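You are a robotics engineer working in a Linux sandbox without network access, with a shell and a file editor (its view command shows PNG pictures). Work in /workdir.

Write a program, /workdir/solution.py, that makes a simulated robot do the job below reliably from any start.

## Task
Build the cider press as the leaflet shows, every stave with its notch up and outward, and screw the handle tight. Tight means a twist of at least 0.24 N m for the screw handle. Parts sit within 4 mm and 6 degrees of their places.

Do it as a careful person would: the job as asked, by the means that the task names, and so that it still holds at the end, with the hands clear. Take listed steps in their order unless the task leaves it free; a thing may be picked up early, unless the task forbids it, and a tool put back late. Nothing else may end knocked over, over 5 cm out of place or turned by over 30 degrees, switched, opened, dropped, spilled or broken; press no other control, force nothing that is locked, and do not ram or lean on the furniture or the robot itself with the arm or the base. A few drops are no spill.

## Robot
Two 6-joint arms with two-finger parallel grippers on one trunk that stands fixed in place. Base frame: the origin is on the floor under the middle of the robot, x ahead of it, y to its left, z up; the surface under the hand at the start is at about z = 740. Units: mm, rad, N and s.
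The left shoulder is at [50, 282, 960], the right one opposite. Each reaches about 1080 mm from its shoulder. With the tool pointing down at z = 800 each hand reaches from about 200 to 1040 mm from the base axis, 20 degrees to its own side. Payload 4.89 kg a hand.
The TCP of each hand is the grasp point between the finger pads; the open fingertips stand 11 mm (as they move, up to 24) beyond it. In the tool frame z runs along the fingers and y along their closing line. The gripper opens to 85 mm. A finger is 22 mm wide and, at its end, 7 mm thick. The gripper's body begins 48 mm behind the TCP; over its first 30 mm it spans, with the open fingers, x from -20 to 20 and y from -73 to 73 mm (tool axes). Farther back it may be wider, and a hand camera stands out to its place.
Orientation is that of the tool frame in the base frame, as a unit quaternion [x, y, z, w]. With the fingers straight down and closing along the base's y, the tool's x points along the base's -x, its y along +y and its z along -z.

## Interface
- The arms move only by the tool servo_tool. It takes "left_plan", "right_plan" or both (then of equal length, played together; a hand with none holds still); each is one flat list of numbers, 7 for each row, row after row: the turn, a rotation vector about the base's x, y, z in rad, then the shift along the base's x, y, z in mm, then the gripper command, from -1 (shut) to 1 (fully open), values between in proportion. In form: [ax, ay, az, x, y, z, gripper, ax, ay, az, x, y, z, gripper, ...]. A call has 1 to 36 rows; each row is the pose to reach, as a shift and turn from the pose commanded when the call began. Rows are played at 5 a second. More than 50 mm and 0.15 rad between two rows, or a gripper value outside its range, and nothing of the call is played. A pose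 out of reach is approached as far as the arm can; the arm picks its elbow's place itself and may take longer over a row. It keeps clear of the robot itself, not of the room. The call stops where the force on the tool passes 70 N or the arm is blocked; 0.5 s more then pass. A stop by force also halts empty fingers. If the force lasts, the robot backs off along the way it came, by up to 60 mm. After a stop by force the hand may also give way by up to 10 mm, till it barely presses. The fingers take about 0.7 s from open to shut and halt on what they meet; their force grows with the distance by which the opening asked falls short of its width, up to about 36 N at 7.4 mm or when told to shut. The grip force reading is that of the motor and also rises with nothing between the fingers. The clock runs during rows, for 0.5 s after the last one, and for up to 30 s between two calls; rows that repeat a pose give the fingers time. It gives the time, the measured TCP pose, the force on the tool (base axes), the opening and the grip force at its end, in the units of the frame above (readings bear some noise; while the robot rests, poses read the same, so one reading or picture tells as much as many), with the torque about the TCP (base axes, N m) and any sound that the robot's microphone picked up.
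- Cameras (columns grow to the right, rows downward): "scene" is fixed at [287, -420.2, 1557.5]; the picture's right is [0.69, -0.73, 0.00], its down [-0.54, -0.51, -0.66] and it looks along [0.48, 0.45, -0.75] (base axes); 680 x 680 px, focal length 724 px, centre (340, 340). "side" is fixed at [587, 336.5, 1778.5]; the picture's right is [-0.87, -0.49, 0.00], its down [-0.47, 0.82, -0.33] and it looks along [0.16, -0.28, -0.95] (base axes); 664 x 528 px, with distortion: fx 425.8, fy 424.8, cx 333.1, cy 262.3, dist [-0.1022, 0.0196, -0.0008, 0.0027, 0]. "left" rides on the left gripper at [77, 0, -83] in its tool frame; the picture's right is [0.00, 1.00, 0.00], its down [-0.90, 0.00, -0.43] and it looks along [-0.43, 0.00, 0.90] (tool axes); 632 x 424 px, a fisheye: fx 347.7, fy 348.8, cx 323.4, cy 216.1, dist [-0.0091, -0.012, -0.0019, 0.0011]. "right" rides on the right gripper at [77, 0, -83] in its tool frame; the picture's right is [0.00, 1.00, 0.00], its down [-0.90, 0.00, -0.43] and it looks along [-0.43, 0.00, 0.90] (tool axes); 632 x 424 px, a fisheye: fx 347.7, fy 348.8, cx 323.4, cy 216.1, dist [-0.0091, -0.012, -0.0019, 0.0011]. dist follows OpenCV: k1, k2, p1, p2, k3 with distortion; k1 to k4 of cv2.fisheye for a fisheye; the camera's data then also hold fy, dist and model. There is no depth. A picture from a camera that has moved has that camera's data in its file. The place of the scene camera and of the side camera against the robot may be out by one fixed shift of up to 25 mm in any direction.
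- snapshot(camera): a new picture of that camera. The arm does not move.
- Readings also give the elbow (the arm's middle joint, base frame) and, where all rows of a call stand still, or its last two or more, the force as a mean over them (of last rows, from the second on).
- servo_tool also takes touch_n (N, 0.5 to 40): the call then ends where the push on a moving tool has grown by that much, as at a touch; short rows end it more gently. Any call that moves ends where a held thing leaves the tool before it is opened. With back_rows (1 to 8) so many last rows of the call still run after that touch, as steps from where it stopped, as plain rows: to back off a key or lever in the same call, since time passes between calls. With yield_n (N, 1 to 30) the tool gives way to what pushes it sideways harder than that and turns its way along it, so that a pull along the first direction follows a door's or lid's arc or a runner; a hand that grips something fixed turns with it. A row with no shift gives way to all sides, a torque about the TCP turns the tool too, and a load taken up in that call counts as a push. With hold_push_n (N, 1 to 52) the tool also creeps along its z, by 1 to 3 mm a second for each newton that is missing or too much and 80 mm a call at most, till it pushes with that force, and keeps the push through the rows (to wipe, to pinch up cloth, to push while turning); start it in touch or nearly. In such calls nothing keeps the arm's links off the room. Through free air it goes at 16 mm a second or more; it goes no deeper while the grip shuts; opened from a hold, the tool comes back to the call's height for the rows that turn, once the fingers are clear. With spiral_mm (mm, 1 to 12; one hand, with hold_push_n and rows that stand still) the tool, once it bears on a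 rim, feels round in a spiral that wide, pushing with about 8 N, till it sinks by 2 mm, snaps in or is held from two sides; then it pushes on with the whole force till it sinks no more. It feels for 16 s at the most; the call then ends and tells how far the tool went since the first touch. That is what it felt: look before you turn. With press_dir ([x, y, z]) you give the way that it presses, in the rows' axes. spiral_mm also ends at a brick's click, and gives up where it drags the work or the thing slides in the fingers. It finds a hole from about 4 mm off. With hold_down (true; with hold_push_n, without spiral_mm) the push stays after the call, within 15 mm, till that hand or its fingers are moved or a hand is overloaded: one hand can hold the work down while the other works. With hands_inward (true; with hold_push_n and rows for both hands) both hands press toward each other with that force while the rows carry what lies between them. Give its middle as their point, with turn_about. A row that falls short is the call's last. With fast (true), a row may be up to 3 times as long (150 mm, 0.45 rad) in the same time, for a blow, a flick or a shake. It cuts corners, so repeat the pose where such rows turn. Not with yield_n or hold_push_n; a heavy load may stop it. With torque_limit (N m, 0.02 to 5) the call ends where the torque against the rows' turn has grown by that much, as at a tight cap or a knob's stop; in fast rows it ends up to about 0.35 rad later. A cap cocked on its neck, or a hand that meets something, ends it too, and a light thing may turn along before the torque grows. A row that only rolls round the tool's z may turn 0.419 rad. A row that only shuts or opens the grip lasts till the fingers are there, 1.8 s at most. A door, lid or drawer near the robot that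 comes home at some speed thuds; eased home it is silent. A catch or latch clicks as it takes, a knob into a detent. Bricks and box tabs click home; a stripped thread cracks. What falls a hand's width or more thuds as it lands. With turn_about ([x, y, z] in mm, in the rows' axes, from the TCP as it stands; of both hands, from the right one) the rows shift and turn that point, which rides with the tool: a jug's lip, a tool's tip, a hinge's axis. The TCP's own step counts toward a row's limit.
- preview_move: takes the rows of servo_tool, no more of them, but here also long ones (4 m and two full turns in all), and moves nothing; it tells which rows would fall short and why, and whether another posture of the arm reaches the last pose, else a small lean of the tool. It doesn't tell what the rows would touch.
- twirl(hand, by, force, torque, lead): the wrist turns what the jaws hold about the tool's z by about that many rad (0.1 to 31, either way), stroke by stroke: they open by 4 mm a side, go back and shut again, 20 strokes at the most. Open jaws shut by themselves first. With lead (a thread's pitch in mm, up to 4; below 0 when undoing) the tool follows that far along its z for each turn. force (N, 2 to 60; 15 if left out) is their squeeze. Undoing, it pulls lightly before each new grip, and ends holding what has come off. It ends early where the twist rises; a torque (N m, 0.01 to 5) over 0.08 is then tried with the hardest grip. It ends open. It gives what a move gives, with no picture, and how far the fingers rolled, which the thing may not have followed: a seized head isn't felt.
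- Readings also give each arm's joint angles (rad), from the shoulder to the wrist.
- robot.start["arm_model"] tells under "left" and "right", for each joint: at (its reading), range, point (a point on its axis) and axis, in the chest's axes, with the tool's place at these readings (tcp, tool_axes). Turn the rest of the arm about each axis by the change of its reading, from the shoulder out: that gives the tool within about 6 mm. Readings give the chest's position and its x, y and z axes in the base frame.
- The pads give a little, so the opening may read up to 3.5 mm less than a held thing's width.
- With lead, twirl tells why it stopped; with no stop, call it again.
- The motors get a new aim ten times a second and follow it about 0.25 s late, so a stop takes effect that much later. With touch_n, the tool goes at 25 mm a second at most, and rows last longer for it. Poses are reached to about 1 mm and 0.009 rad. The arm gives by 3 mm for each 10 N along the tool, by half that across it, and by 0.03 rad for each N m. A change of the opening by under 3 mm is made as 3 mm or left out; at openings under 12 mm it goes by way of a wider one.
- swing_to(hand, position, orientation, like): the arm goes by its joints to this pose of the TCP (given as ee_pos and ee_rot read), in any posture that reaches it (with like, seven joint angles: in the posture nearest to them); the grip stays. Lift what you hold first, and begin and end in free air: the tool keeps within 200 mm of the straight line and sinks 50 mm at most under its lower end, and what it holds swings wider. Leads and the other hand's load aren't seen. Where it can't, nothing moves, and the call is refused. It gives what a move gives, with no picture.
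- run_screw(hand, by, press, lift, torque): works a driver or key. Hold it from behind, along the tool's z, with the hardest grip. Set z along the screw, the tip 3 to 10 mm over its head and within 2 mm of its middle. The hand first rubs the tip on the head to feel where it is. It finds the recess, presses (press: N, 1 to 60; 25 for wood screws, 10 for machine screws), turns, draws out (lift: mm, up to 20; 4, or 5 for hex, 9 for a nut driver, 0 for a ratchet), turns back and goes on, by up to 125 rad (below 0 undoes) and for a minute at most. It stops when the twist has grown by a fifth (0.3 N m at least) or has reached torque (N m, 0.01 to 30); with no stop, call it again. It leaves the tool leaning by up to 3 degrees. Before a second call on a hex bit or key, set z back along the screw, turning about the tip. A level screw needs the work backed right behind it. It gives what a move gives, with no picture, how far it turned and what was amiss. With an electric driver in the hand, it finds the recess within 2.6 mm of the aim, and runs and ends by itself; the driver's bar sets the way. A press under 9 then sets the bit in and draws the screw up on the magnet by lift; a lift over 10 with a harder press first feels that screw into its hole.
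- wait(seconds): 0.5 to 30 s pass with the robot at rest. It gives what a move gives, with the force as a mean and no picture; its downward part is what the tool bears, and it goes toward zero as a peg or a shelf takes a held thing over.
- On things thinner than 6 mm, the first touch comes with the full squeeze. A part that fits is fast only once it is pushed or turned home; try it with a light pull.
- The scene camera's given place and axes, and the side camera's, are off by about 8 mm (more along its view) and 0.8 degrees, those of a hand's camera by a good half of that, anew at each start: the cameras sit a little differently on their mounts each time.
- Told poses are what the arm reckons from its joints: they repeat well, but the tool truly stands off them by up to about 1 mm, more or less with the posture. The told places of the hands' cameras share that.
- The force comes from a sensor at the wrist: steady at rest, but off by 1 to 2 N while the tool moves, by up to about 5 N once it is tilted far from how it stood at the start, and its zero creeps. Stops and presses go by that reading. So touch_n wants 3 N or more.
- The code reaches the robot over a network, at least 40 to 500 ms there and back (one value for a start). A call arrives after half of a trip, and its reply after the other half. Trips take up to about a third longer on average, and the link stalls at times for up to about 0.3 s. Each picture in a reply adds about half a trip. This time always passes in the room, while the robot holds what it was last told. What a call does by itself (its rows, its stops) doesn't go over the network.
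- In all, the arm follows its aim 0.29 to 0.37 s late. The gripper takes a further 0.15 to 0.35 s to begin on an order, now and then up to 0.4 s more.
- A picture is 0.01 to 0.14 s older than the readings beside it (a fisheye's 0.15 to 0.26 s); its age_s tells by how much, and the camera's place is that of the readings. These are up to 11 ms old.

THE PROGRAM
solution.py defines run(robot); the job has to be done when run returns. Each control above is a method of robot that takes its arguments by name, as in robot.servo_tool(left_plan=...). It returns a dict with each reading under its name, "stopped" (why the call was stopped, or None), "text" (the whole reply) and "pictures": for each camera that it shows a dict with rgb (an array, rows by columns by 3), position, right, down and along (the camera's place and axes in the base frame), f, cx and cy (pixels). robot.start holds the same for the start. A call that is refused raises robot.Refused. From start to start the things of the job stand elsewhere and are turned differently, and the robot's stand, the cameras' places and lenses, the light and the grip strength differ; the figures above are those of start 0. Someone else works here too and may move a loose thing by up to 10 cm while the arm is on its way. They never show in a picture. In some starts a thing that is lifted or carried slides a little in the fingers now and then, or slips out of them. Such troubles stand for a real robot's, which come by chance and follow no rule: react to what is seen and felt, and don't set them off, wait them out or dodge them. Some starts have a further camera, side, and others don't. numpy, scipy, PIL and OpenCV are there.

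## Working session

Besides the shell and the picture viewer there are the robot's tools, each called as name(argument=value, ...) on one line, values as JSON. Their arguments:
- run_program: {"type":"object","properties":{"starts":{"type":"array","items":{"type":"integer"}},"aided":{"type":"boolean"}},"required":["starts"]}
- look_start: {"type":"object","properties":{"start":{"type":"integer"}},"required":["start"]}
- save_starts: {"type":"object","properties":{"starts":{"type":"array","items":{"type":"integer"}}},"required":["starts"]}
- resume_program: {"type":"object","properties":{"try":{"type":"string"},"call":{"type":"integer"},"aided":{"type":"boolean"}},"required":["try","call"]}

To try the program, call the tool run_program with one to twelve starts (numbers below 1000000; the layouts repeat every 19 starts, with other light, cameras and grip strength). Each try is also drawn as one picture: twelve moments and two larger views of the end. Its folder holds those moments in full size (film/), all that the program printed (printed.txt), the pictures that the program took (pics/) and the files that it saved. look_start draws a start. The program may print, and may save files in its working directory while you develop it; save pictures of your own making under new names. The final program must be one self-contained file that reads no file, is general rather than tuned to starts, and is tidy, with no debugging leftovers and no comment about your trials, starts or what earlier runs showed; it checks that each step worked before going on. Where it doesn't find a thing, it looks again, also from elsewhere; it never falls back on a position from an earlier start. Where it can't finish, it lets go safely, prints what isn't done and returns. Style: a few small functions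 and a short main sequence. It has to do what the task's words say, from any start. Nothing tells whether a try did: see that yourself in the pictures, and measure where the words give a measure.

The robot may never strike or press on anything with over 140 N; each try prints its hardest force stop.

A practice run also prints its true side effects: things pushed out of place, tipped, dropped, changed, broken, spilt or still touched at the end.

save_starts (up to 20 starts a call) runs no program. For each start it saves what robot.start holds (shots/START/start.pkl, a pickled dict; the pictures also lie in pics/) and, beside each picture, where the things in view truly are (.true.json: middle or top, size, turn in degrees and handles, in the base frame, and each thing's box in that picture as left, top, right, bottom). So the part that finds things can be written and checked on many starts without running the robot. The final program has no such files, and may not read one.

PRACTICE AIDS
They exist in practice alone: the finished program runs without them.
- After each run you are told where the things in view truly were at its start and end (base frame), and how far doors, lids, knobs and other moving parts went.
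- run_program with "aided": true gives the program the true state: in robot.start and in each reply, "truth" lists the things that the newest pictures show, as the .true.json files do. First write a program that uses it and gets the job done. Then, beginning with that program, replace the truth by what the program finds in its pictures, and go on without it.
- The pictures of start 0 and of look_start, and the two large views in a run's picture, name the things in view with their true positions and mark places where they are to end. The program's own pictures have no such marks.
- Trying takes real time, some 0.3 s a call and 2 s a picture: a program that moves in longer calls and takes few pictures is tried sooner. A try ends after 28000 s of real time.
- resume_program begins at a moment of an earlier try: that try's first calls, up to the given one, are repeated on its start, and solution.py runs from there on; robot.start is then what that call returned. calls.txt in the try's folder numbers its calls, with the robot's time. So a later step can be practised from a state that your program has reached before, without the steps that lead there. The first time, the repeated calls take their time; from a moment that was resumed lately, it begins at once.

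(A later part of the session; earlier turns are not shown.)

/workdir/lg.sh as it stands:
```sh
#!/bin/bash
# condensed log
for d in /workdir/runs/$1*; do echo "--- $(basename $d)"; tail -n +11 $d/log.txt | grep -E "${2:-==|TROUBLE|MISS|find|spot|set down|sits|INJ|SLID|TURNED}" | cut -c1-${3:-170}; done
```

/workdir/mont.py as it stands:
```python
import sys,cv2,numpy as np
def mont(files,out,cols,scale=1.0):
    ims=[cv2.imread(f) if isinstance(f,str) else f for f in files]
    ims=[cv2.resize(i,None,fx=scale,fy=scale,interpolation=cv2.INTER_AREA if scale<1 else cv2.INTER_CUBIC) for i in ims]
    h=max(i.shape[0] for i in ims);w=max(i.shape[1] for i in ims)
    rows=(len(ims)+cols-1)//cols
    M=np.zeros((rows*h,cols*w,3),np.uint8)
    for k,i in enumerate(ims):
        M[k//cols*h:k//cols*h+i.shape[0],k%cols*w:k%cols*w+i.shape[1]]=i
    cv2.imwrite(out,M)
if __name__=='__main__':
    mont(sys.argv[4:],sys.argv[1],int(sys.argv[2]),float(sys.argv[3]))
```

run_program(starts=[114,119,123,116,117,118])

```text
start 114: the program ran to its end; ended at 1112 s after 528 calls; force stops 0; side effects: none; picture: runs/026_start114/film.png
truly, at the start (base frame, mm): cider press pan middle [752.0, 99.0, 840.0], turned -85.0 degrees; basket stave middle [878.0, 445.0, 806.0], turned 165.0 degrees; basket stave middle [868.0, 408.0, 806.0], turned 165.0 degrees; basket stave middle [859.0, 371.0, 806.0], turned 165.0 degrees; basket stave middle [849.0, 334.0, 806.0], turned 165.0 degrees; basket stave middle [840.0, 297.0, 806.0], turned 165.0 degrees; basket stave middle [830.0, 261.0, 806.0], turned 165.0 degrees; basket stave middle [834.0, -132.0, 806.0], turned -179.0 degrees; basket stave middle [834.0, -170.0, 806.0], turned -179.0 degrees; basket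 stave middle [835.0, -208.0, 806.0], turned -179.0 degrees; basket stave middle [835.0, -246.0, 806.0], turned -179.0 degrees; basket stave middle [835.0, -284.0, 806.0], turned -179.0 degrees; basket stave middle [836.0, -322.0, 806.0], turned -179.0 degrees; basket hoop middle [680.0, 374.0, 750.0], turned 100.0 degrees; pressing plate middle [714.0, -131.0, 792.0], turned -87.0 degrees; pressing block middle [688.0, -354.0, 754.0], turned 21.0 degrees
truly, at the end (base frame, mm): cider press pan middle [752.0, 99.0, 840.0], turned -85.0 degrees; basket stave middle [815.0, 135.0, 820.0], turned 35.0 degrees; basket stave middle [825.0, 105.0, 820.0], turned 5.0 degrees; basket stave middle [790.0, 156.0, 820.0], turned 65.0 degrees; basket stave middle [759.0, 161.0, 820.0], turned 94.0 degrees; basket stave middle [715.0, 66.0, 820.0], turned -145.0 degrees; basket stave middle [799.0, 51.0, 820.0], turned -55.0 degrees; basket stave middle [730.0, 150.0, 820.0], turned 125.0 degrees; basket stave middle [710.0, 126.0, 820.0], turned 155.0 degrees; basket stave middle [704.0, 95.0, 820.0], turned -175.0 degrees; basket stave middle [769.0, 40.0, 820.0], turned -86.0 degrees; basket stave middle [739.0, 46.0, 820.0], turned -116.0 degrees; basket stave middle [819.0, 74.0, 820.0], turned -25.0 degrees; basket hoop middle [765.0, 101.0, 866.0], turned 95.0 degrees; pressing plate middle [765.0, 101.0, 832.0], turned -68.0 degrees; pressing block middle [765.0, 100.0, 898.0], turned 95.0 degrees
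The press is built and its handle is tight.

start 119: the program ran to its end; ended at 1514 s after 742 calls; force stops 0; side effects: none; picture: runs/026_start119/film.png
truly, at the start (base frame, mm): cider press pan middle [407.0, -12.0, 840.0], turned -81.0 degrees; basket stave middle [548.0, 377.0, 806.0], turned 168.0 degrees; basket stave middle [540.0, 340.0, 806.0], turned 168.0 degrees; basket stave middle [532.0, 303.0, 806.0], turned 168.0 degrees; basket stave middle [524.0, 265.0, 806.0], turned 168.0 degrees; basket stave middle [517.0, 228.0, 806.0], turned 168.0 degrees; basket stave middle [509.0, 191.0, 806.0], turned 168.0 degrees; basket stave middle [532.0, -208.0, 806.0], turned -176.0 degrees; basket stave middle [534.0, -246.0, 806.0], turned -176.0 degrees; basket stave middle [537.0, -284.0, 806.0], turned -176.0 degrees; basket stave middle [539.0, -322.0, 806.0], turned -176.0 degrees; basket stave middle [542.0, -360.0, 806.0], turned -176.0 degrees; basket stave middle [544.0, -398.0, 806.0], turned -176.0 degrees; basket hoop middle [328.0, 255.0, 750.0], turned 36.0 degrees; pressing plate middle [410.0, -200.0, 792.0], turned -90.0 degrees; pressing block middle [429.0, -409.0, 754.0], turned 82.0 degrees
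truly, at the end (base frame, mm): cider press pan middle [407.0, -12.0, 840.0], turned -81.0 degrees; basket stave middle [479.0, 0.0, 820.0], turned 9.0 degrees; basket stave middle [382.0, 37.0, 820.0], turned 129.0 degrees; basket stave middle [467.0, 29.0, 820.0], turned 39.0 degrees; basket stave middle [430.0, -70.0, 820.0], turned -81.0 degrees; basket stave middle [442.0, 47.0, 820.0], turned 69.0 degrees; basket stave middle [457.0, -57.0, 820.0], turned -51.0 degrees; basket stave middle [410.0, 50.0, 820.0], turned 99.0 degrees; basket stave middle [477.0, -31.0, 820.0], turned -21.0 degrees; basket stave middle [364.0, 11.0, 820.0], turned 159.0 degrees; basket stave middle [360.0, -20.0, 820.0], turned -171.0 degrees; basket stave middle [373.0, -48.0, 820.0], turned -141.0 degrees; basket stave middle [398.0, -66.0, 820.0], turned -111.0 degrees; basket hoop middle [420.0, -10.0, 866.0], turned 99.0 degrees; pressing plate middle [419.0, -10.0, 832.0], turned -37.0 degrees; pressing block middle [421.0, -10.0, 898.0], turned -80.0 degrees
the fingers missed the stave
the stave is not where it was
the fingers missed the stave
the fingers missed the stave
the stave is not where it was
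the stave is not where it was
The press is built and its handle is tight.

start 123: the program ran to its end; ended at 1119 s after 506 calls; force stops 0; side effects: none; picture: runs/026_start123/film.png
truly, at the start (base frame, mm): cider press pan middle [829.0, 88.0, 840.0], turned 176.0 degrees; basket stave middle [917.0, 438.0, 806.0], turned 155.0 degrees; basket stave middle [901.0, 404.0, 806.0], turned 155.0 degrees; basket stave middle [885.0, 369.0, 806.0], turned 155.0 degrees; basket stave middle [869.0, 335.0, 806.0], turned 155.0 degrees; basket stave middle [853.0, 300.0, 806.0], turned 155.0 degrees; basket stave middle [838.0, 266.0, 806.0], turned 155.0 degrees; basket stave middle [830.0, -93.0, 806.0], turned -177.0 degrees; basket stave middle [831.0, -131.0, 806.0], turned -177.0 degrees; basket stave middle [833.0, -169.0, 806.0], turned -177.0 degrees; basket stave middle [835.0, -207.0, 806.0], turned -177.0 degrees; basket stave middle [837.0, -245.0, 806.0], turned -177.0 degrees; basket stave middle [839.0, -282.0, 806.0], turned -177.0 degrees; basket hoop middle [649.0, 447.0, 750.0], turned -92.0 degrees; pressing plate middle [712.0, -112.0, 792.0], turned -95.0 degrees; pressing block middle [719.0, -296.0, 754.0], turned 56.0 degrees
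truly, at the end (base frame, mm): cider press pan middle [829.0, 88.0, 840.0], turned 176.0 degrees; basket stave middle [862.0, 126.0, 820.0], turned 56.0 degrees; basket stave middle [883.0, 103.0, 820.0], turned 26.0 degrees; basket stave middle [832.0, 136.0, 820.0], turned 86.0 degrees; basket stave middle [889.0, 72.0, 820.0], turned -4.0 degrees; basket stave middle [773.0, 50.0, 820.0], turned -155.0 degrees; basket stave middle [794.0, 26.0, 820.0], turned -124.0 degrees; basket stave middle [801.0, 130.0, 820.0], turned 117.0 degrees; basket stave middle [768.0, 79.0, 820.0], turned 176.0 degrees; basket stave middle [778.0, 109.0, 820.0], turned 147.0 degrees; basket stave middle [854.0, 21.0, 820.0], turned -64.0 degrees; basket stave middle [823.0, 16.0, 820.0], turned -94.0 degrees; basket stave middle [878.0, 41.0, 820.0], turned -34.0 degrees; basket hoop middle [829.0, 76.0, 866.0], turned 177.0 degrees; pressing plate middle [829.0, 75.0, 832.0], turned -84.0 degrees; pressing block middle [827.0, 76.0, 898.0], turned -2.0 degrees
The press is built and its handle is tight.

start 116: the program ran to its end; ended at 1258 s after 569 calls; force stops 0; side effects: none; picture: runs/026_start116/film.png
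truly, at the start (base frame, mm): cider press pan middle [476.0, -38.0, 840.0], turned 89.0 degrees; basket stave middle [742.0, 351.0, 806.0], turned -179.0 degrees; basket stave middle [742.0, 313.0, 806.0], turned -179.0 degrees; basket stave middle [742.0, 275.0, 806.0], turned -179.0 degrees; basket stave middle [743.0, 237.0, 806.0], turned -179.0 degrees; basket stave middle [743.0, 199.0, 806.0], turned -179.0 degrees; basket stave middle [743.0, 161.0, 806.0], turned -179.0 degrees; basket stave middle [758.0, -146.0, 806.0], turned 174.0 degrees; basket stave middle [754.0, -184.0, 806.0], turned 174.0 degrees; basket stave middle [750.0, -221.0, 806.0], turned 174.0 degrees; basket stave middle [746.0, -259.0, 806.0], turned 174.0 degrees; basket stave middle [742.0, -297.0, 806.0], turned 174.0 degrees; basket stave middle [738.0, -335.0, 806.0], turned 174.0 degrees; basket hoop middle [531.0, 242.0, 750.0], turned -146.0 degrees; pressing plate middle [453.0, -227.0, 792.0], turned -77.0 degrees; pressing block middle [562.0, -513.0, 754.0], turned -106.0 degrees
truly, at the end (base frame, mm): cider press pan middle [476.0, -38.0, 840.0], turned 89.0 degrees; basket stave middle [524.0, -38.0, 820.0], turned 0.0 degrees; basket stave middle [462.0, -98.0, 820.0], turned -91.0 degrees; basket stave middle [515.0, -69.0, 820.0], turned -31.0 degrees; basket stave middle [493.0, -90.0, 820.0], turned -61.0 degrees; basket stave middle [517.0, -8.0, 820.0], turned 30.0 degrees; basket stave middle [432.0, -89.0, 820.0], turned -122.0 degrees; basket stave middle [465.0, 23.0, 820.0], turned 89.0 degrees; basket stave middle [434.0, 15.0, 820.0], turned 119.0 degrees; basket stave middle [412.0, -7.0, 820.0], turned 149.0 degrees; basket stave middle [403.0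, -37.0, 820.0], turned 179.0 degrees; basket stave middle [411.0, -67.0, 820.0], turned -150.0 degrees; basket stave middle [495.0, 14.0, 820.0], turned 59.0 degrees; basket hoop middle [464.0, -38.0, 866.0], turned -91.0 degrees; pressing plate middle [463.0, -39.0, 832.0], turned -34.0 degrees; pressing block middle [464.0, -39.0, 898.0], turned 89.0 degrees
the right arm was stopped: stopped in row 16 (right hand): the held thing left the tool; the commanded pose is now the measured one
the right arm was stopped: stopped in row 5 (right hand): the held thing left the tool; the commanded pose is now the measured one
The press is built and its handle is tight.

start 117: the program ran to its end; ended at 1183 s after 534 calls; force stops 0; side effects: none; picture: runs/026_start117/film.png
truly, at the start (base frame, mm): cider press pan middle [533.0, 58.0, 840.0], turned -108.0 degrees; basket stave middle [570.0, 434.0, 806.0], turned -164.0 degrees; basket stave middle [580.0, 398.0, 806.0], turned -164.0 degrees; basket stave middle [591.0, 361.0, 806.0], turned -164.0 degrees; basket stave middle [602.0, 325.0, 806.0], turned -164.0 degrees; basket stave middle [612.0, 288.0, 806.0], turned -164.0 degrees; basket stave middle [623.0, 252.0, 806.0], turned -164.0 degrees; basket stave middle [631.0, -144.0, 806.0], turned 175.0 degrees; basket stave middle [627.0, -182.0, 806.0], turned 175.0 degrees; basket stave middle [624.0, -220.0, 806.0], turned 175.0 degrees; basket stave middle [620.0, -258.0, 806.0], turned 175.0 degrees; basket stave middle [617.0, -296.0, 806.0], turned 175.0 degrees; basket stave middle [613.0, -333.0, 806.0], turned 175.0 degrees; basket hoop middle [385.0, 350.0, 750.0], turned -4.0 degrees; pressing plate middle [477.0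, -160.0, 792.0], turned -102.0 degrees; pressing block middle [450.0, -373.0, 754.0], turned 68.0 degrees
truly, at the end (base frame, mm): cider press pan middle [533.0, 58.0, 840.0], turned -108.0 degrees; basket stave middle [603.0, 35.0, 820.0], turned -17.0 degrees; basket stave middle [558.0, -5.0, 820.0], turned -77.0 degrees; basket stave middle [604.0, 67.0, 820.0], turned 12.0 degrees; basket stave middle [586.0, 9.0, 820.0], turned -47.0 degrees; basket stave middle [590.0, 94.0, 820.0], turned 43.0 degrees; basket stave middle [526.0, -3.0, 820.0], turned -108.0 degrees; basket stave middle [563.0, 112.0, 820.0], turned 72.0 degrees; basket stave middle [532.0, 113.0, 820.0], turned 102.0 degrees; basket stave middle [504.0, 98.0, 820.0], turned 132.0 degrees; basket stave middle [487.0, 72.0, 820.0], turned 163.0 degrees; basket stave middle [486.0, 41.0, 820.0], turned -167.0 degrees; basket stave middle [500.0, 13.0, 820.0], turned -137.0 degrees; basket hoop middle [545.0, 54.0, 866.0], turned -107.0 degrees; pressing plate middle [544.0, 54.0, 832.0], turned -90.0 degrees; pressing block middle [545.0, 53.0, 898.0], turned 73.0 degrees
the right arm was stopped: stopped in row 5 (right hand): the held thing left the tool; the commanded pose is now the measured one
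The press is built and its handle is tight.

start 118: the program ran to its end; ended at 1213 s after 585 calls; force stops 0; side effects: none; picture: runs/026_start118/film.png
truly, at the start (base frame, mm): cider press pan middle [433.0, 98.0, 840.0], turned -82.0 degrees; basket stave middle [598.0, 484.0, 806.0], turned -175.0 degrees; basket stave middle [601.0, 447.0, 806.0], turned -175.0 degrees; basket stave middle [605.0, 409.0, 806.0], turned -175.0 degrees; basket stave middle [608.0, 371.0, 806.0], turned -175.0 degrees; basket stave middle [611.0, 333.0, 806.0], turned -175.0 degrees; basket stave middle [614.0, 295.0, 806.0], turned -175.0 degrees; basket stave middle [556.0, -79.0, 806.0], turned -162.0 degrees; basket stave middle [568.0, -116.0, 806.0], turned -162.0 degrees; basket stave middle [580.0, -152.0, 806.0], turned -162.0 degrees; basket stave middle [592.0, -188.0, 806.0], turned -162.0 degrees; basket stave middle [604.0, -224.0, 806.0], turned -162.0 degrees; basket stave middle [616.0, -260.0, 806.0], turned -162.0 degrees; basket hoop middle [423.0, 406.0, 750.0], turned -17.0 degrees; pressing plate middle [446.0, -104.0, 792.0], turned -90.0 degrees; pressing block middle [408.0, -380.0, 754.0], turned -19.0 degrees
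truly, at the end (base frame, mm): cider press pan middle [433.0, 98.0, 840.0], turned -82.0 degrees; basket stave middle [493.0, 137.0, 820.0], turned 38.0 degrees; basket stave middle [483.0, 52.0, 820.0], turned -52.0 degrees; basket stave middle [468.0, 156.0, 820.0], turned 68.0 degrees; basket stave middle [408.0, 147.0, 820.0], turned 128.0 degrees; basket stave middle [502.0, 77.0, 820.0], turned -22.0 degrees; basket stave middle [454.0, 39.0, 820.0], turned -82.0 degrees; basket stave middle [390.0, 122.0, 820.0], turned 158.0 degrees; basket stave middle [506.0, 108.0, 820.0], turned 8.0 degrees; basket stave middle [386.0, 91.0, 820.0], turned -172.0 degrees; basket stave middle [437.0, 159.0, 820.0], turned 98.0 degrees; basket stave middle [398.0, 62.0, 820.0], turned -141.0 degrees; basket stave middle [423.0, 43.0, 820.0], turned -111.0 degrees; basket hoop middle [445.0, 99.0, 866.0], turned -81.0 degrees; pressing plate middle [445.0, 99.0, 832.0], turned -83.0 degrees; pressing block middle [445.0, 99.0, 898.0], turned 99.0 degrees
the left arm was stopped: stopped in row 21 (left hand): the held thing left the tool; the commanded pose is now the measured one
the left arm was stopped: stopped in row 9 (left hand): the held thing left the tool; the commanded pose is now the measured one
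the right arm was stopped: stopped in row 5 (right hand): the held thing left the tool; the commanded pose is now the measured one
The press is built and its handle is tight.
```

```bash
cd /workdir; ./lg.sh 026_start119 '==|TROUBLE|MISS|find|level|spot|set down|SLID|TURNED|down|shut' 150 | awk 'NR>1' | sed -n '1,110p' | grep -v "shut 7\.\|shut 6\." | cut -c1-140 | head -90; ./lg.sh 026 'twist|twirl|: handle|TROUB' 120 | grep -v "twist 0.[0-2]\|twist -"
```

```text
45: == plate 11 right 52.23 direct [409.8 -199.9 741.6|-0.0 0.0 -15.0] [-7.5 0.0 99.0|0.0 145.0 0.0]
53: down [0.1 -0.3 -0.0|-0.2 0.2 0.1] (-0.60 0.10 0.70)
54: shut 28.80 (0.80 0.50 0.90)
70: == stave 0 left 58.49 direct [524.3 264.4 749.3|0.0 -0.0 168.1] [-2.5 5.4 120.1|116.4 116.4 -20.5]
78: down [0.0 -0.1 0.2|-0.1 -0.1 0.1] (-0.60 -0.60 -0.30)
79: shut 8.00 (-0.40 -0.40 -0.70)
96: == stave 1 left 59.25 direct [547.9 375.0 747.6|0.0 -0.0 167.9] [-2.5 5.4 120.1|116.4 116.4 -20.5]
104: down [-0.6 -0.7 0.5|-0.2 -0.1 -0.2] (-0.50 -0.10 -0.40)
105: shut 12.80 (-1.50 0.20 -0.40)
106: TROUBLE the fingers missed the stave
119: find stave [510.2 187.8 749.7|-1.6 1.9 167.8] 0.79 334 (0.61 0.59 0.55 0.53)
119: == stave 1 left 54.66 direct [510.2 187.8 749.7|-1.6 1.9 167.8] [-2.5 5.4 120.1|116.4 116.4 -20.5]
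125: TROUBLE the stave is not where it was
138: find stave [508.8 190.4 750.2|0.4 0.4 166.9] 0.74 535 (0.62 0.61 0.52 0.50)
138: == stave 1 left 51.09 direct [508.8 190.4 750.2|0.4 0.4 166.9] [-2.5 -6.4 118.3|-110.4 110.4 29.6]
145: down [-0.3 0.5 -0.4|0.0 0.0 -0.1] (0.00 1.60 0.90)
146: shut 8.00 (-0.30 1.50 1.30)
161: == stave 2 right 58.03 direct [533.4 -247.1 750.7|0.0 0.0 -176.3] [-2.5 5.4 120.1|116.4 116.4 -20.5]
169: down [-0.1 0.3 -0.3|0.3 0.1 -0.0] (0.50 1.10 0.30)
170: shut 8.00 (0.30 1.00 -0.30)
189: == stave 3 left 58.74 direct [531.3 300.8 747.0|0.0 -0.0 168.0] [-2.5 5.4 120.1|116.4 116.4 -20.5]
197: down [-0.1 0.4 -0.2|-0.1 0.2 0.1] (-0.40 -0.30 -0.80)
198: shut 12.80 (-0.80 0.10 -0.60)
199: TROUBLE the fingers missed the stave
212: find stave [549.3 376.2 750.1|0.2 -0.3 169.3] 0.79 470 (0.65 0.63 0.55 0.55)
212: == stave 3 left 53.75 direct [549.3 376.2 750.1|0.2 -0.3 169.3] [-2.5 5.4 120.1|116.4 116.4 -20.5]
220: down [0.4 -0.3 -0.4|-0.1 -0.5 0.2] (-0.80 -0.30 -1.20)
221: shut 8.00 (-0.80 -0.30 -0.60)
236: == stave 4 left 65.11 direct [539.7 337.6 746.8|0.0 -0.0 167.8] [-2.5 5.4 120.1|116.4 116.4 -20.5]
243: down [0.3 -0.4 0.8|-0.0 -0.1 0.1] (-0.40 -0.30 -0.90)
244: shut 12.80 (-1.10 -0.20 -0.70)
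245: TROUBLE the fingers missed the stave
258: find stave [544.9 353.6 762.6|-5.5 -45.9 164.8] 0.43 590 (0.37 0.36 0.35 0.31)
277: find stave [762.8 177.8 842.7|-13.8 -2.6 -6.7] 0.69 216 (0.47 0.40 0.35 0.34)
290: find stave [768.4 67.1 826.3|102.3 111.4 -35.2] 0.47 447 (0.38 0.37 0.36 0.35)
309: find stave [764.9 180.3 864.0|12.7 165.8 -5.0] 0.56 435 (0.45 0.41 0.41 0.41)
322: find stave [766.5 92.4 845.0|7.8 166.8 -64.2] 0.46 430 (0.37 0.37 0.35 0.35)
341: find stave [533.8 301.7 855.4|18.2 171.4 41.1] 0.61 256 (0.44 0.43 0.42 0.37)
354: find stave [534.0 301.8 750.8|0.2 0.1 167.7] 0.78 460 (0.64 0.52 0.50 0.49)
354: == stave 4 left 64.92 direct [534.0 301.8 750.8|0.2 0.1 167.7] [-2.5 5.4 120.1|116.4 116.4 -20.5]
362: down [-0.3 -0.7 0.4|-0.2 0.2 0.1] (-0.30 -0.60 -1.10)
363: shut 8.00 (-0.20 -0.30 -0.90)
367:   held stave 94 [0.8 -0.1 -3.9|-0.4 -0.4 -0.3] 0.85 104  SLID alt 0.84
378: == stave 5 left 65.59 direct [555.8 411.5 746.8|0.0 -0.0 168.0] [-2.5 5.4 120.1|116.4 116.4 -20.5]
381: TROUBLE the stave is not where it was
394: find stave [515.3 226.8 749.7|1.1 0.9 166.6] 0.81 321 (0.62 0.59 0.51 0.50)
394: == stave 5 left 35.03 direct [515.3 226.8 749.7|1.1 0.9 166.6] [-2.5 5.4 120.1|116.4 116.4 -20.5]
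401: down [0.0 0.1 -0.5|-0.1 -0.0 -0.3] (-0.60 -0.40 -0.70)
402: shut 8.00 (-0.50 -0.70 -0.90)
420: == stave 6 right 64.40 direct [532.5 -209.8 749.8|0.0 -0.0 -176.6] [-2.5 5.4 120.1|116.4 116.4 -20.5]
428: down [0.7 -0.2 -0.2|-0.0 0.2 -0.1] (0.70 -0.10 -1.10)
429: shut 8.00 (0.70 0.10 -0.70)
445: == stave 7 left 64.34 direct [516.5 224.4 746.8|0.0 -0.0 168.1] [-2.5 5.4 120.1|116.4 116.4 -20.5]
449: TROUBLE the stave is not where it was
462: find stave [542.1 339.3 750.0|0.3 -0.2 169.0] 0.85 391 (0.68 0.68 0.58 0.57)
462: == stave 7 left 65.00 direct [542.1 339.3 750.0|0.3 -0.2 169.0] [-2.5 5.4 120.1|116.4 116.4 -20.5]
470: down [0.3 -0.1 0.6|-0.1 -0.1 -0.0] (0.10 -0.40 -0.60)
471: shut 8.00 (-0.20 -0.60 -0.90)
489: == stave 8 right 63.91 direct [536.5 -284.5 749.4|0.0 -0.0 -176.8] [-2.5 5.4 120.1|116.4 116.4 -20.5]
497: down [0.0 0.3 0.0|0.1 -0.0 0.1] (-0.50 0.50 -0.60)
498: shut 8.00 (-0.10 0.40 -0.80)
515: == stave 9 right 63.66 direct [539.0 -322.9 748.6|0.0 -0.0 -176.7] [-2.5 5.4 120.1|116.4 116.4 -20.5]
522: down [-0.8 0.0 -0.4|0.1 -0.0 -0.1] (0.40 0.60 -0.90)
523: shut 8.00 (0.20 0.50 -0.60)
533: MISS
549: == stave 10 right 63.42 direct [541.4 -359.8 748.3|0.0 -0.0 -176.6] [-2.5 5.4 120.1|116.4 116.4 -20.5]
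556: down [0.7 -0.8 0.2|-0.1 0.2 0.3] (0.20 0.50 -0.60)
557: shut 8.00 (0.10 0.70 0.50)
572: == stave 11 right 62.14 direct [543.8 -397.1 748.2|0.0 -0.0 -176.6] [-2.5 5.4 120.1|116.4 116.4 -20.5]
579: down [-0.1 -0.4 -0.2|-0.2 0.0 -0.1] (0.70 0.10 -0.70)
580: shut 8.00 (0.30 0.20 -0.50)
584:   held stave 141 [0.4 0.0 -7.9|-0.3 -0.3 -0.0] 0.84 103  SLID alt 0.87
597: == hoop 11 left 62.01 direct [329.3 255.3 740.6|-0.0 -0.0 35.6] [80.5 0.0 31.9|127.3 127.3 -0.0]
605: down [0.0 -0.1 0.5|0.3 -0.0 0.0] (0.60 0.10 0.00)
606: shut 34.00 (-2.50 -0.20 6.50)
624: == block 11 right 60.89 direct [428.1 -408.6 740.6|0.0 0.0 -98.1] [-0.0 0.0 31.6|0.0 180.0 0.0]
632: down [0.3 0.3 -0.4|-0.2 0.1 -0.1] (0.30 -0.10 -0.30)
633: shut 44.00 (0.80 -0.10 -0.20)
646: == washer 11 right 64.64 direct [598.2 -59.7 740.8|0.0 -0.0 15.0] [-0.0 0.0 24.1|0.0 180.0 0.0]
653: down [0.4 0.6 0.2|0.2 0.1 -0.2] (0.20 -0.10 0.50)
654: shut 39.60 (0.80 0.00 0.50)
667: == handle 11 right 13.13 direct [281.0 -294.5 740.5|-0.0 0.0 -168.5] [-0.0 -4.9 41.6|-116.4 116.4 20.5]
674: down [-0.1 0.3 0.5|0.0 -0.1 0.4] (0.70 -0.50 0.60)
675: shut 32.00 (0.70 -0.80 0.70)
--- 026_start114
466: handle [-0.0 0.0 192.0|0.0 0.0 0.0]
469: handle [-0.0 0.0 192.0|0.0 0.0 0.0]
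474: handle [-0.0 0.0 192.0|-0.0 0.0 1.1]
477: handle [-0.0 0.0 192.0|-0.0 0.0 1.1]
482: twirl [765.6 99.9 967.4|-92.9 -153.9 -0.2]
485: handle [-0.0 0.0 182.0|0.0 0.0 154.7]
523: twist 0.44
527: handle [-0.0 -0.0 180.0|0.0 0.0 152.4]
--- 026_start116
406: TROUBLE the right arm was stopped: stopped in row 16 (right hand): the held thing left the tool; the commanded pose
452: TROUBLE the right arm was stopped: stopped in row 5 (right hand): the held thing left the tool; the commanded pose 
515: twirl [463.7 -37.1 968.0|-115.6 137.7 -0.4]
518: handle [0.0 0.0 183.0|-0.0 -0.0 159.3]
556: twist 0.31
560: twist 0.35
564: twist 0.44
568: handle [0.0 0.0 182.0|0.0 -0.0 154.7]
--- 026_start117
425: TROUBLE the right arm was stopped: stopped in row 5 (right hand): the held thing left the tool; the commanded pose 
488: twirl [545.3 54.1 968.3|57.2 -170.5 0.7]
491: handle [-0.0 -0.0 183.0|-0.0 0.0 158.1]
529: twist 0.39
533: handle [-0.0 0.0 182.0|-0.0 -0.0 154.7]
--- 026_start118
135: TROUBLE the left arm was stopped: stopped in row 21 (left hand): the held thing left the tool; the commanded pose i
411: TROUBLE the left arm was stopped: stopped in row 9 (left hand): the held thing left the tool; the commanded pose is
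478: TROUBLE the right arm was stopped: stopped in row 5 (right hand): the held thing left the tool; the commanded pose 
539: twirl [445.4 99.6 968.4|86.0 -158.0 -0.0]
542: handle [-0.0 0.0 182.0|0.0 -0.0 151.3]
580: twist 0.51
584: handle [-0.0 0.0 182.0|0.0 -0.0 150.1]
--- 026_start119
106: TROUBLE the fingers missed the stave
125: TROUBLE the stave is not where it was
199: TROUBLE the fingers missed the stave
245: TROUBLE the fingers missed the stave
381: TROUBLE the stave is not where it was
449: TROUBLE the stave is not where it was
696: twirl [419.9 -10.0 969.0|85.0 158.3 -0.7]
699: handle [-0.0 -0.0 184.0|0.0 0.0 157.0]
737: twist 0.47
741: handle [0.0 0.0 182.0|0.0 0.0 153.6]
--- 026_start123
460: twirl [827.7 75.4 967.4|-20.1 178.5 0.5]
463: handle [0.0 0.0 182.0|0.0 0.0 153.6]
501: twist 0.47
505: handle [0.0 0.0 182.0|-0.0 0.0 152.4]
```

View /workdir/runs/026_start119/film.png

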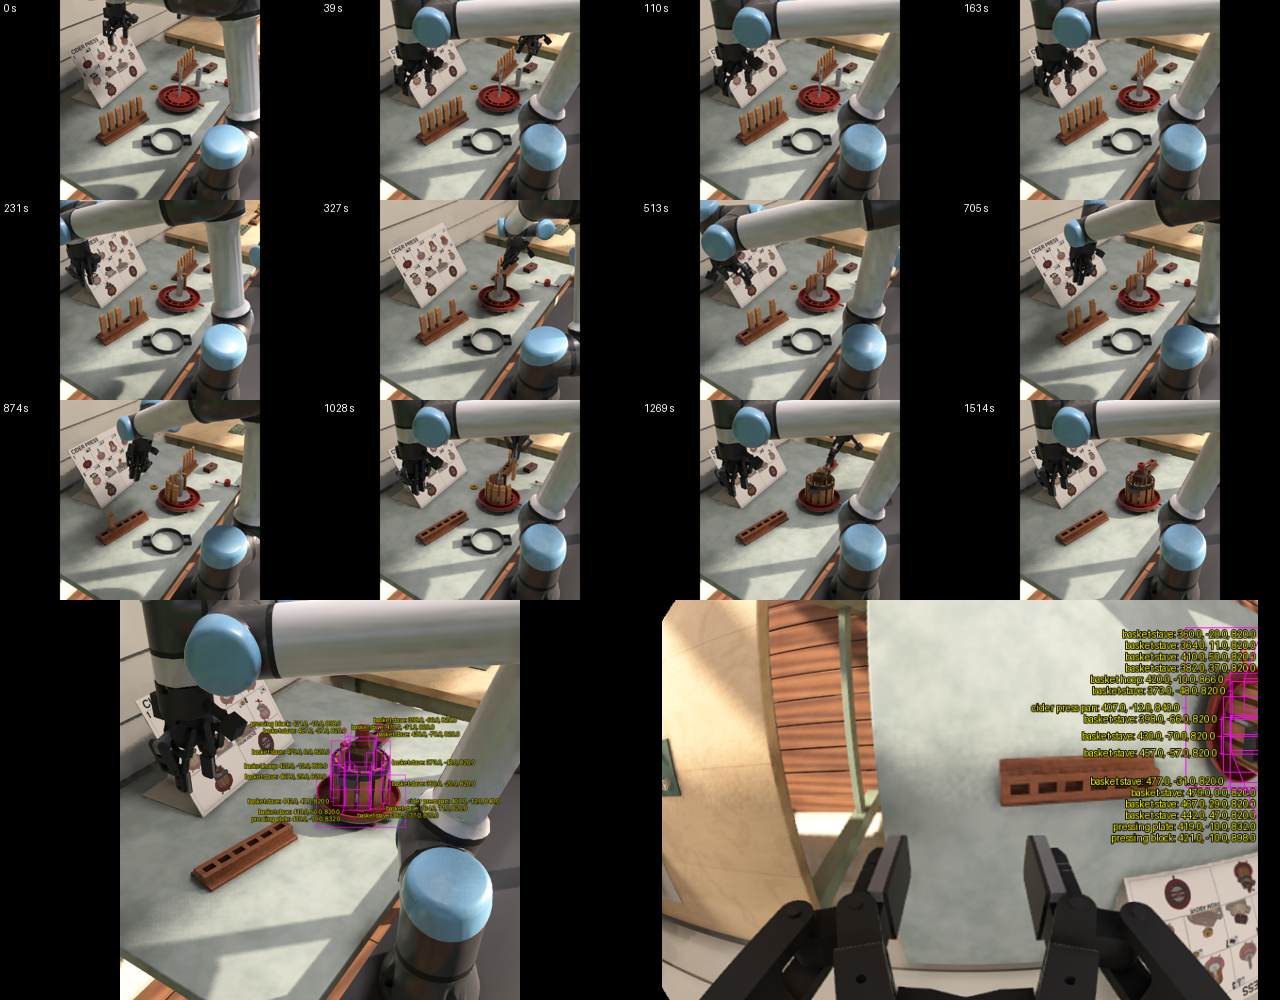

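```bash
cd /workdir; head -12 runs/026_start119/log.txt | cut -c1-170; grep -h "see rack" runs/026_start119/log.txt | head -8; for d in runs/026*; do grep "find rack" $d/log.txt; done; cat dev/reg.py; cat dev/tip.py | head -40; cat dev/show.py
```

```text
32: calibrated right 0.93 [420.2 -10.4 740.3|0.0 0.0 8.4] [75.2 0.4 -89.6|-19.9 -20.2 88.6]
45: calibrated left 0.90 [420.0 -9.6 739.4|0.0 0.0 8.6] [71.9 6.3 -77.0|-19.8 -20.1 88.1]
45: spout (0.01 0.00 0.00 0.01 0.00 0.00 0.03 0.00 0.00 0.11 0.00 0.01)
45: find rack [537.1 -303.9 740.7|0.0 0.0 -176.3] 0.60 2881 (0.59 0.52 0.51 0.50)
45: find rack [536.0 320.2 739.3|0.0 -0.0 168.1] 0.52 2422 (0.51 0.50 0.45 0.42)
45: find hoop [329.3 255.3 740.6|-0.0 -0.0 35.6] 0.57 1491 (0.52 0.35 0.31 0.30)
45: find plate [409.8 -199.9 741.6|-0.0 0.0 0.0] 0.58 1115 (0.54 0.24 0.23 0.21)
45: find block [428.1 -408.6 740.6|0.0 -0.0 81.9] 0.82 383 (0.65 0.28 0.25 0.24)
45: find handle [281.0 -294.5 740.5|0.0 0.0 11.5] 0.62 590 (0.53 0.35 0.35 0.33)
45: find washer [598.2 -59.7 740.8|0.0 -0.0 0.0] 0.68 504 (0.56 0.30 0.24 0.24)
45: == plate 11 right 52.23 direct [409.8 -199.9 741.6|-0.0 0.0 -15.0] [-7.5 0.0 99.0|0.0 145.0 0.0]
49:   see plate 14 [-0.0 0.0 -0.7|0.0 0.0 0.0] 0.90 214
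74:   see rack 18 [-0.5 0.4 -0.7|-0.0 -0.0 -0.3] 0.63 150
77:   see rack 19 [0.5 0.6 -1.0|0.0 -0.0 0.0] 0.62 131
100:   see rack 23 [0.4 0.0 -0.2|0.0 -0.0 0.1] 0.64 77
103:   see rack 24 [0.3 0.0 -0.4|0.0 -0.0 0.0] 0.56 64
165:   see rack 40 [0.0 1.1 -0.5|0.0 0.0 -0.4] 0.86 80
168:   see rack 41 [-1.0 -0.3 -0.4|0.0 0.0 0.1] 0.77 81
193:   see rack 45 [-1.0 0.7 -0.4|0.0 -0.0 -0.2] 0.65 122
196:   see rack 46 [0.5 -0.4 0.2|0.0 -0.0 -0.0] 0.67 111
45: find rack [834.9 -227.9 740.4|-0.0 0.0 -179.4] 0.85 3230 (0.83 0.83 0.74 0.71)
45: find rack [855.3 351.7 740.7|-0.0 0.0 165.3] 0.86 2209 (0.83 0.69 0.67 0.59)
45: find rack [747.4 -240.5 738.9|0.0 0.0 173.9] 0.80 3343 (0.78 0.78 0.66 0.66)
45: find rack [742.0 255.8 739.9|-0.0 0.0 -179.4] 0.80 2942 (0.78 0.66 0.64 0.56)
45: find rack [596.3 342.8 740.4|-0.0 0.0 -163.5] 0.68 2899 (0.66 0.58 0.53 0.53)
45: find rack [622.1 -239.1 738.6|0.0 0.0 174.1] 0.59 4467 (0.58 0.51 0.50 0.47)
45: find rack [585.4 -169.4 740.0|-0.0 0.0 -161.7] 0.80 4414 (0.78 0.78 0.66 0.62)
45: find rack [604.3 389.3 740.5|-0.0 -0.0 -174.9] 0.80 2599 (0.78 0.62 0.61 0.50)
45: find rack [537.1 -303.9 740.7|0.0 0.0 -176.3] 0.60 2881 (0.59 0.52 0.51 0.50)
45: find rack [536.0 320.2 739.3|0.0 -0.0 168.1] 0.52 2422 (0.51 0.50 0.45 0.42)
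45: find rack [833.9 -188.6 739.0|-0.0 -0.0 -177.2] 0.82 3147 (0.79 0.75 0.72 0.67)
45: find rack [877.0 351.5 740.0|-0.0 0.0 155.4] 0.79 2148 (0.75 0.64 0.61 0.54)
"""offline regression of the first finds on logged surveys"""
exec(open('/workdir/dev/off.py').read())
import multiprocessing as mp, re
OUT=[]
def log(*a): OUT.append(a)
def note(*a): pass
def one(run):
    try: V,arms=load(run,True); N=pickle.load(open(run+'/notes.pkl','rb'))
    except Exception as e: return None
    if len(V)<14 or 'told' not in V[0].entry or not N or N[0][0]!=0: return None
    b=Bench.__new__(Bench); b.pan=Thing('pan',PAN,dict(N[0][3])['pan']); b.things=[b.pan]
    pp=next(candidates(PAN,V[:6],(600,0,TABLE_Z),(400,400),3)); s='%s pan %.0f'%(run[-12:],norm((pp-b.pan.pose)[:2,3]))
    racks=[Thing("rack",RACK),Thing("rack",RACK)]
    groups=[[r]+[Thing("stave",STAVE,sl,r) for sl in SLOTS] for r in racks]
    old=[(x[1],x[2]) for x in N if x[0]==0]
    for g in groups+[[Thing(n,sh)] for n,sh in LOOSE.items()]:
        b.things+=g; OUT.clear(); ok=b.find(g[0],V[:6],*WHOLE_TABLE); m=OUT[-1][-1]
        if not ok: b.things=b.things[:-len(g)]
        d=min([norm((p-g[0].pose)[:2,3]) for n,p in old if n==g[0].name]+[999]) if ok else -1
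        s+=' | %s %.0f %.2f/%.2f'%(g[0].name[:2],d,m[0],m[m<m[0]-1e-9][0] if g[0].name!='rack' else m[2])
    return s
if __name__=='__main__':
    with mp.Pool(2) as p:
        for r in p.imap(one,sorted(glob.glob('/workdir/runs/01[2-9]*')+glob.glob('/workdir/runs/0[2-9]*'))):
            if r: print(r,flush=True)
exec(open('/workdir/dev/show.py').read().replace("__main__","x"))
def log(*a): print(*[x if not isinstance(x,np.ndarray) or x.shape!=(4,4) else (x[:3,3].round(1),x[:3,2].round(2),x[:3,0].round(2)) for x in a])
def note(*a): pass
def bench_at(run,n,name):
    V,arms=load(run,True); N=[x for x in pickle.load(open(run+'/notes.pkl','rb')) if x[0]<=n and x[1]==name][-1]
    b=Bench.__new__(Bench); b.things=[Thing(a,SH[a],p) for a,p in N[3]]; t=Thing(name,SH[name],N[2]); t.lost=True; b.things.append(t); b.pan=b.things[0]
    return V,b,t
if __name__=='__main__':
    V,b,t=bench_at('/workdir/runs/019_start47',111,'handle'); ims=[]
    for a,c in ((111,115),(121,125),(115,121)):
        t.lost=True; t0=time.time(); b.find(t,V[a:c],*(((590,-157),(170,170)) if c-a==4 else WHOLE_TABLE)); print(time.time()-t0)
        if a==111:
            ims=[overlay(v,[(HANDLE,t.pose)],4,crop=(640,560)) for v in V[a:c]]
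            print('flipped',merit(refine(HANDLE,t.pose@frame((0,0,34),(pi,0,0))@flat(z=0),V[a:c],(2,2,2,.03,.03,.03),[],t.pose@frame(HANDLE.middle))),merit(refine(HANDLE,t.pose@frame((0,0,28),(pi,0,0))@flat(z=0),V[a:c],(2,2,2,.03,.03,.03),[],t.pose@frame(HANDLE.middle))))
    sheet(ims,'a.png',2)
"""show.py run out cols scale n...  : overlays the last fit of views"""
exec(open('/workdir/dev/off.py').read())
SH={'pan':PAN,'rack':RACK,'stave':STAVE,'hoop':HOOP,'plate':PLATE,'block':BLOCK,'handle':HANDLE,'washer':WASHER}
def show(run,ns,out='a.png',cols=3,scale=1.,crop=None,plain=False):
    V,arms=load(run,True); N=pickle.load(open(run+'/notes.pkl','rb')); ims=[]
    for n in ns:
        v=V[n]; im=cv2.resize(v.rgb,None,fx=scale,fy=scale,interpolation=cv2.INTER_CUBIC).copy()
        for k,(m,name,pose,rest) in enumerate([x for x in N if x[0]==n and not plain]):
            sh=SH[name]; others=[s@inv(p) for nm,p in rest for s in SH[nm].solids]
            p,t=v.visible(sh,inv(v.pose)@pose,others)
            for q in (v.pixels(carry(pose,p))+.5)*scale-.5 if len(p) else []: cv2.circle(im,(int(round(q[0])),int(round(q[1]))),1 if scale>1.9 else 0,[(0,255,0),(0,255,255),(255,0,255)][k%3],-1)
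        if crop: x0,y0,x1,y1=[int(c*scale) for c in crop]; im=im[y0:y1,x0:x1].copy()
        cv2.putText(im,str(n),(4,16),0,.6,(255,255,0),2); ims.append(im)
    sheet(ims,out,cols)
if __name__=='__main__':
    a=sys.argv[1:]; crop=None; plain=False
    if 'plain' in a: a.remove('plain'); plain=True
    for x in list(a):
        if ',' in x: crop=tuple(map(int,x.split(','))); a.remove(x)
    show(glob.glob('runs/'+a[0])[0],[int(x) for x in a[3:]],'a.png',int(a[1]),float(a[2]),crop,plain)
```

```bash
cd /workdir; python3 dev/show.py 026_start119 2 1.25 0 1 2 3 4 5; cat dev/off.py
```

```text
"""offline helpers: load src + logged views"""
import sys,pickle,glob,time
import numpy as np,cv2
src=''.join(open(f).read() for f in sorted(glob.glob('/workdir/src/[a-y]_*.py')))
src=src.replace('def run(robot)','def run_(robot)')
exec(compile(src,'src','exec'),globals())
sys.path.insert(0,'/workdir')
from mont import mont
np.set_printoptions(precision=2,suppress=True,linewidth=160)
class FA:
    def __init__(s,hand): s.hand=hand; s.mount=np.eye(4); s.offset=np.eye(4); s.side=1 if hand=='left' else -1
def load(folder,use_mount=False):
    L=pickle.load(open(folder+'/views.pkl','rb')); arms={h:FA(h) for h in('left','right')}; V=[]
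    for i,e in enumerate(L):
        A=arms[e['hand']]; A.pose=e['tool']; A.told=e.get('told'); A.width=e['width']
        if A.told is None:
            p=e['pic']; A.told=frame(p['position'],Rotation.from_matrix(np.c_[p['right'],p['down'],p['along']]).as_rotvec())
        if use_mount: A.mount=L[-1]['mounts'][e['hand']]; A.offset=L[-1]['offsets'][e['hand']]
        v=View(e['pic'],A); v.rgb=e['pic']['rgb']; v.n=i; v.tool=e['tool']; v.truth=e.get('truth'); v.entry=e; V.append(v)
    return V,arms
def overlay(v,items,scale=2,others=(),crop=None):
    im=cv2.resize(v.rgb,None,fx=scale,fy=scale,interpolation=cv2.INTER_CUBIC).copy()
    allp=[]
    for k,(sh,pose) in enumerate(items):
        p,t=v.visible(sh,inv(v.pose)@pose,list(others))
        if not len(p): continue
        px=(v.pixels(carry(pose,p))+.5)*scale-.5; allp.append(px)
        for q in px: cv2.circle(im,(int(round(q[0])),int(round(q[1]))),1 if scale>1.9 else 0,[(0,255,0),(0,255,255),(255,0,255)][k%3],-1)
    if crop and allp:
        a=np.vstack(allp); c=(a.min(0)+a.max(0))/2
        im=cv2.getRectSubPix(im,crop,(float(c[0]),float(c[1])))
    elif crop: im=cv2.resize(im,crop)
    return im
def sheet(ims,out,cols):
    h=max(i.shape[0] for i in ims); w=max(i.shape[1] for i in ims); rows=-(-len(ims)//cols)
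    S=np.zeros((rows*h,cols*w,3),np.uint8)
    for k,i in enumerate(ims): S[k//cols*h:k//cols*h+i.shape[0],k%cols*w:k%cols*w+i.shape[1]]=i
    cv2.imwrite('/workdir/v/'+out,S[...,::-1])
```

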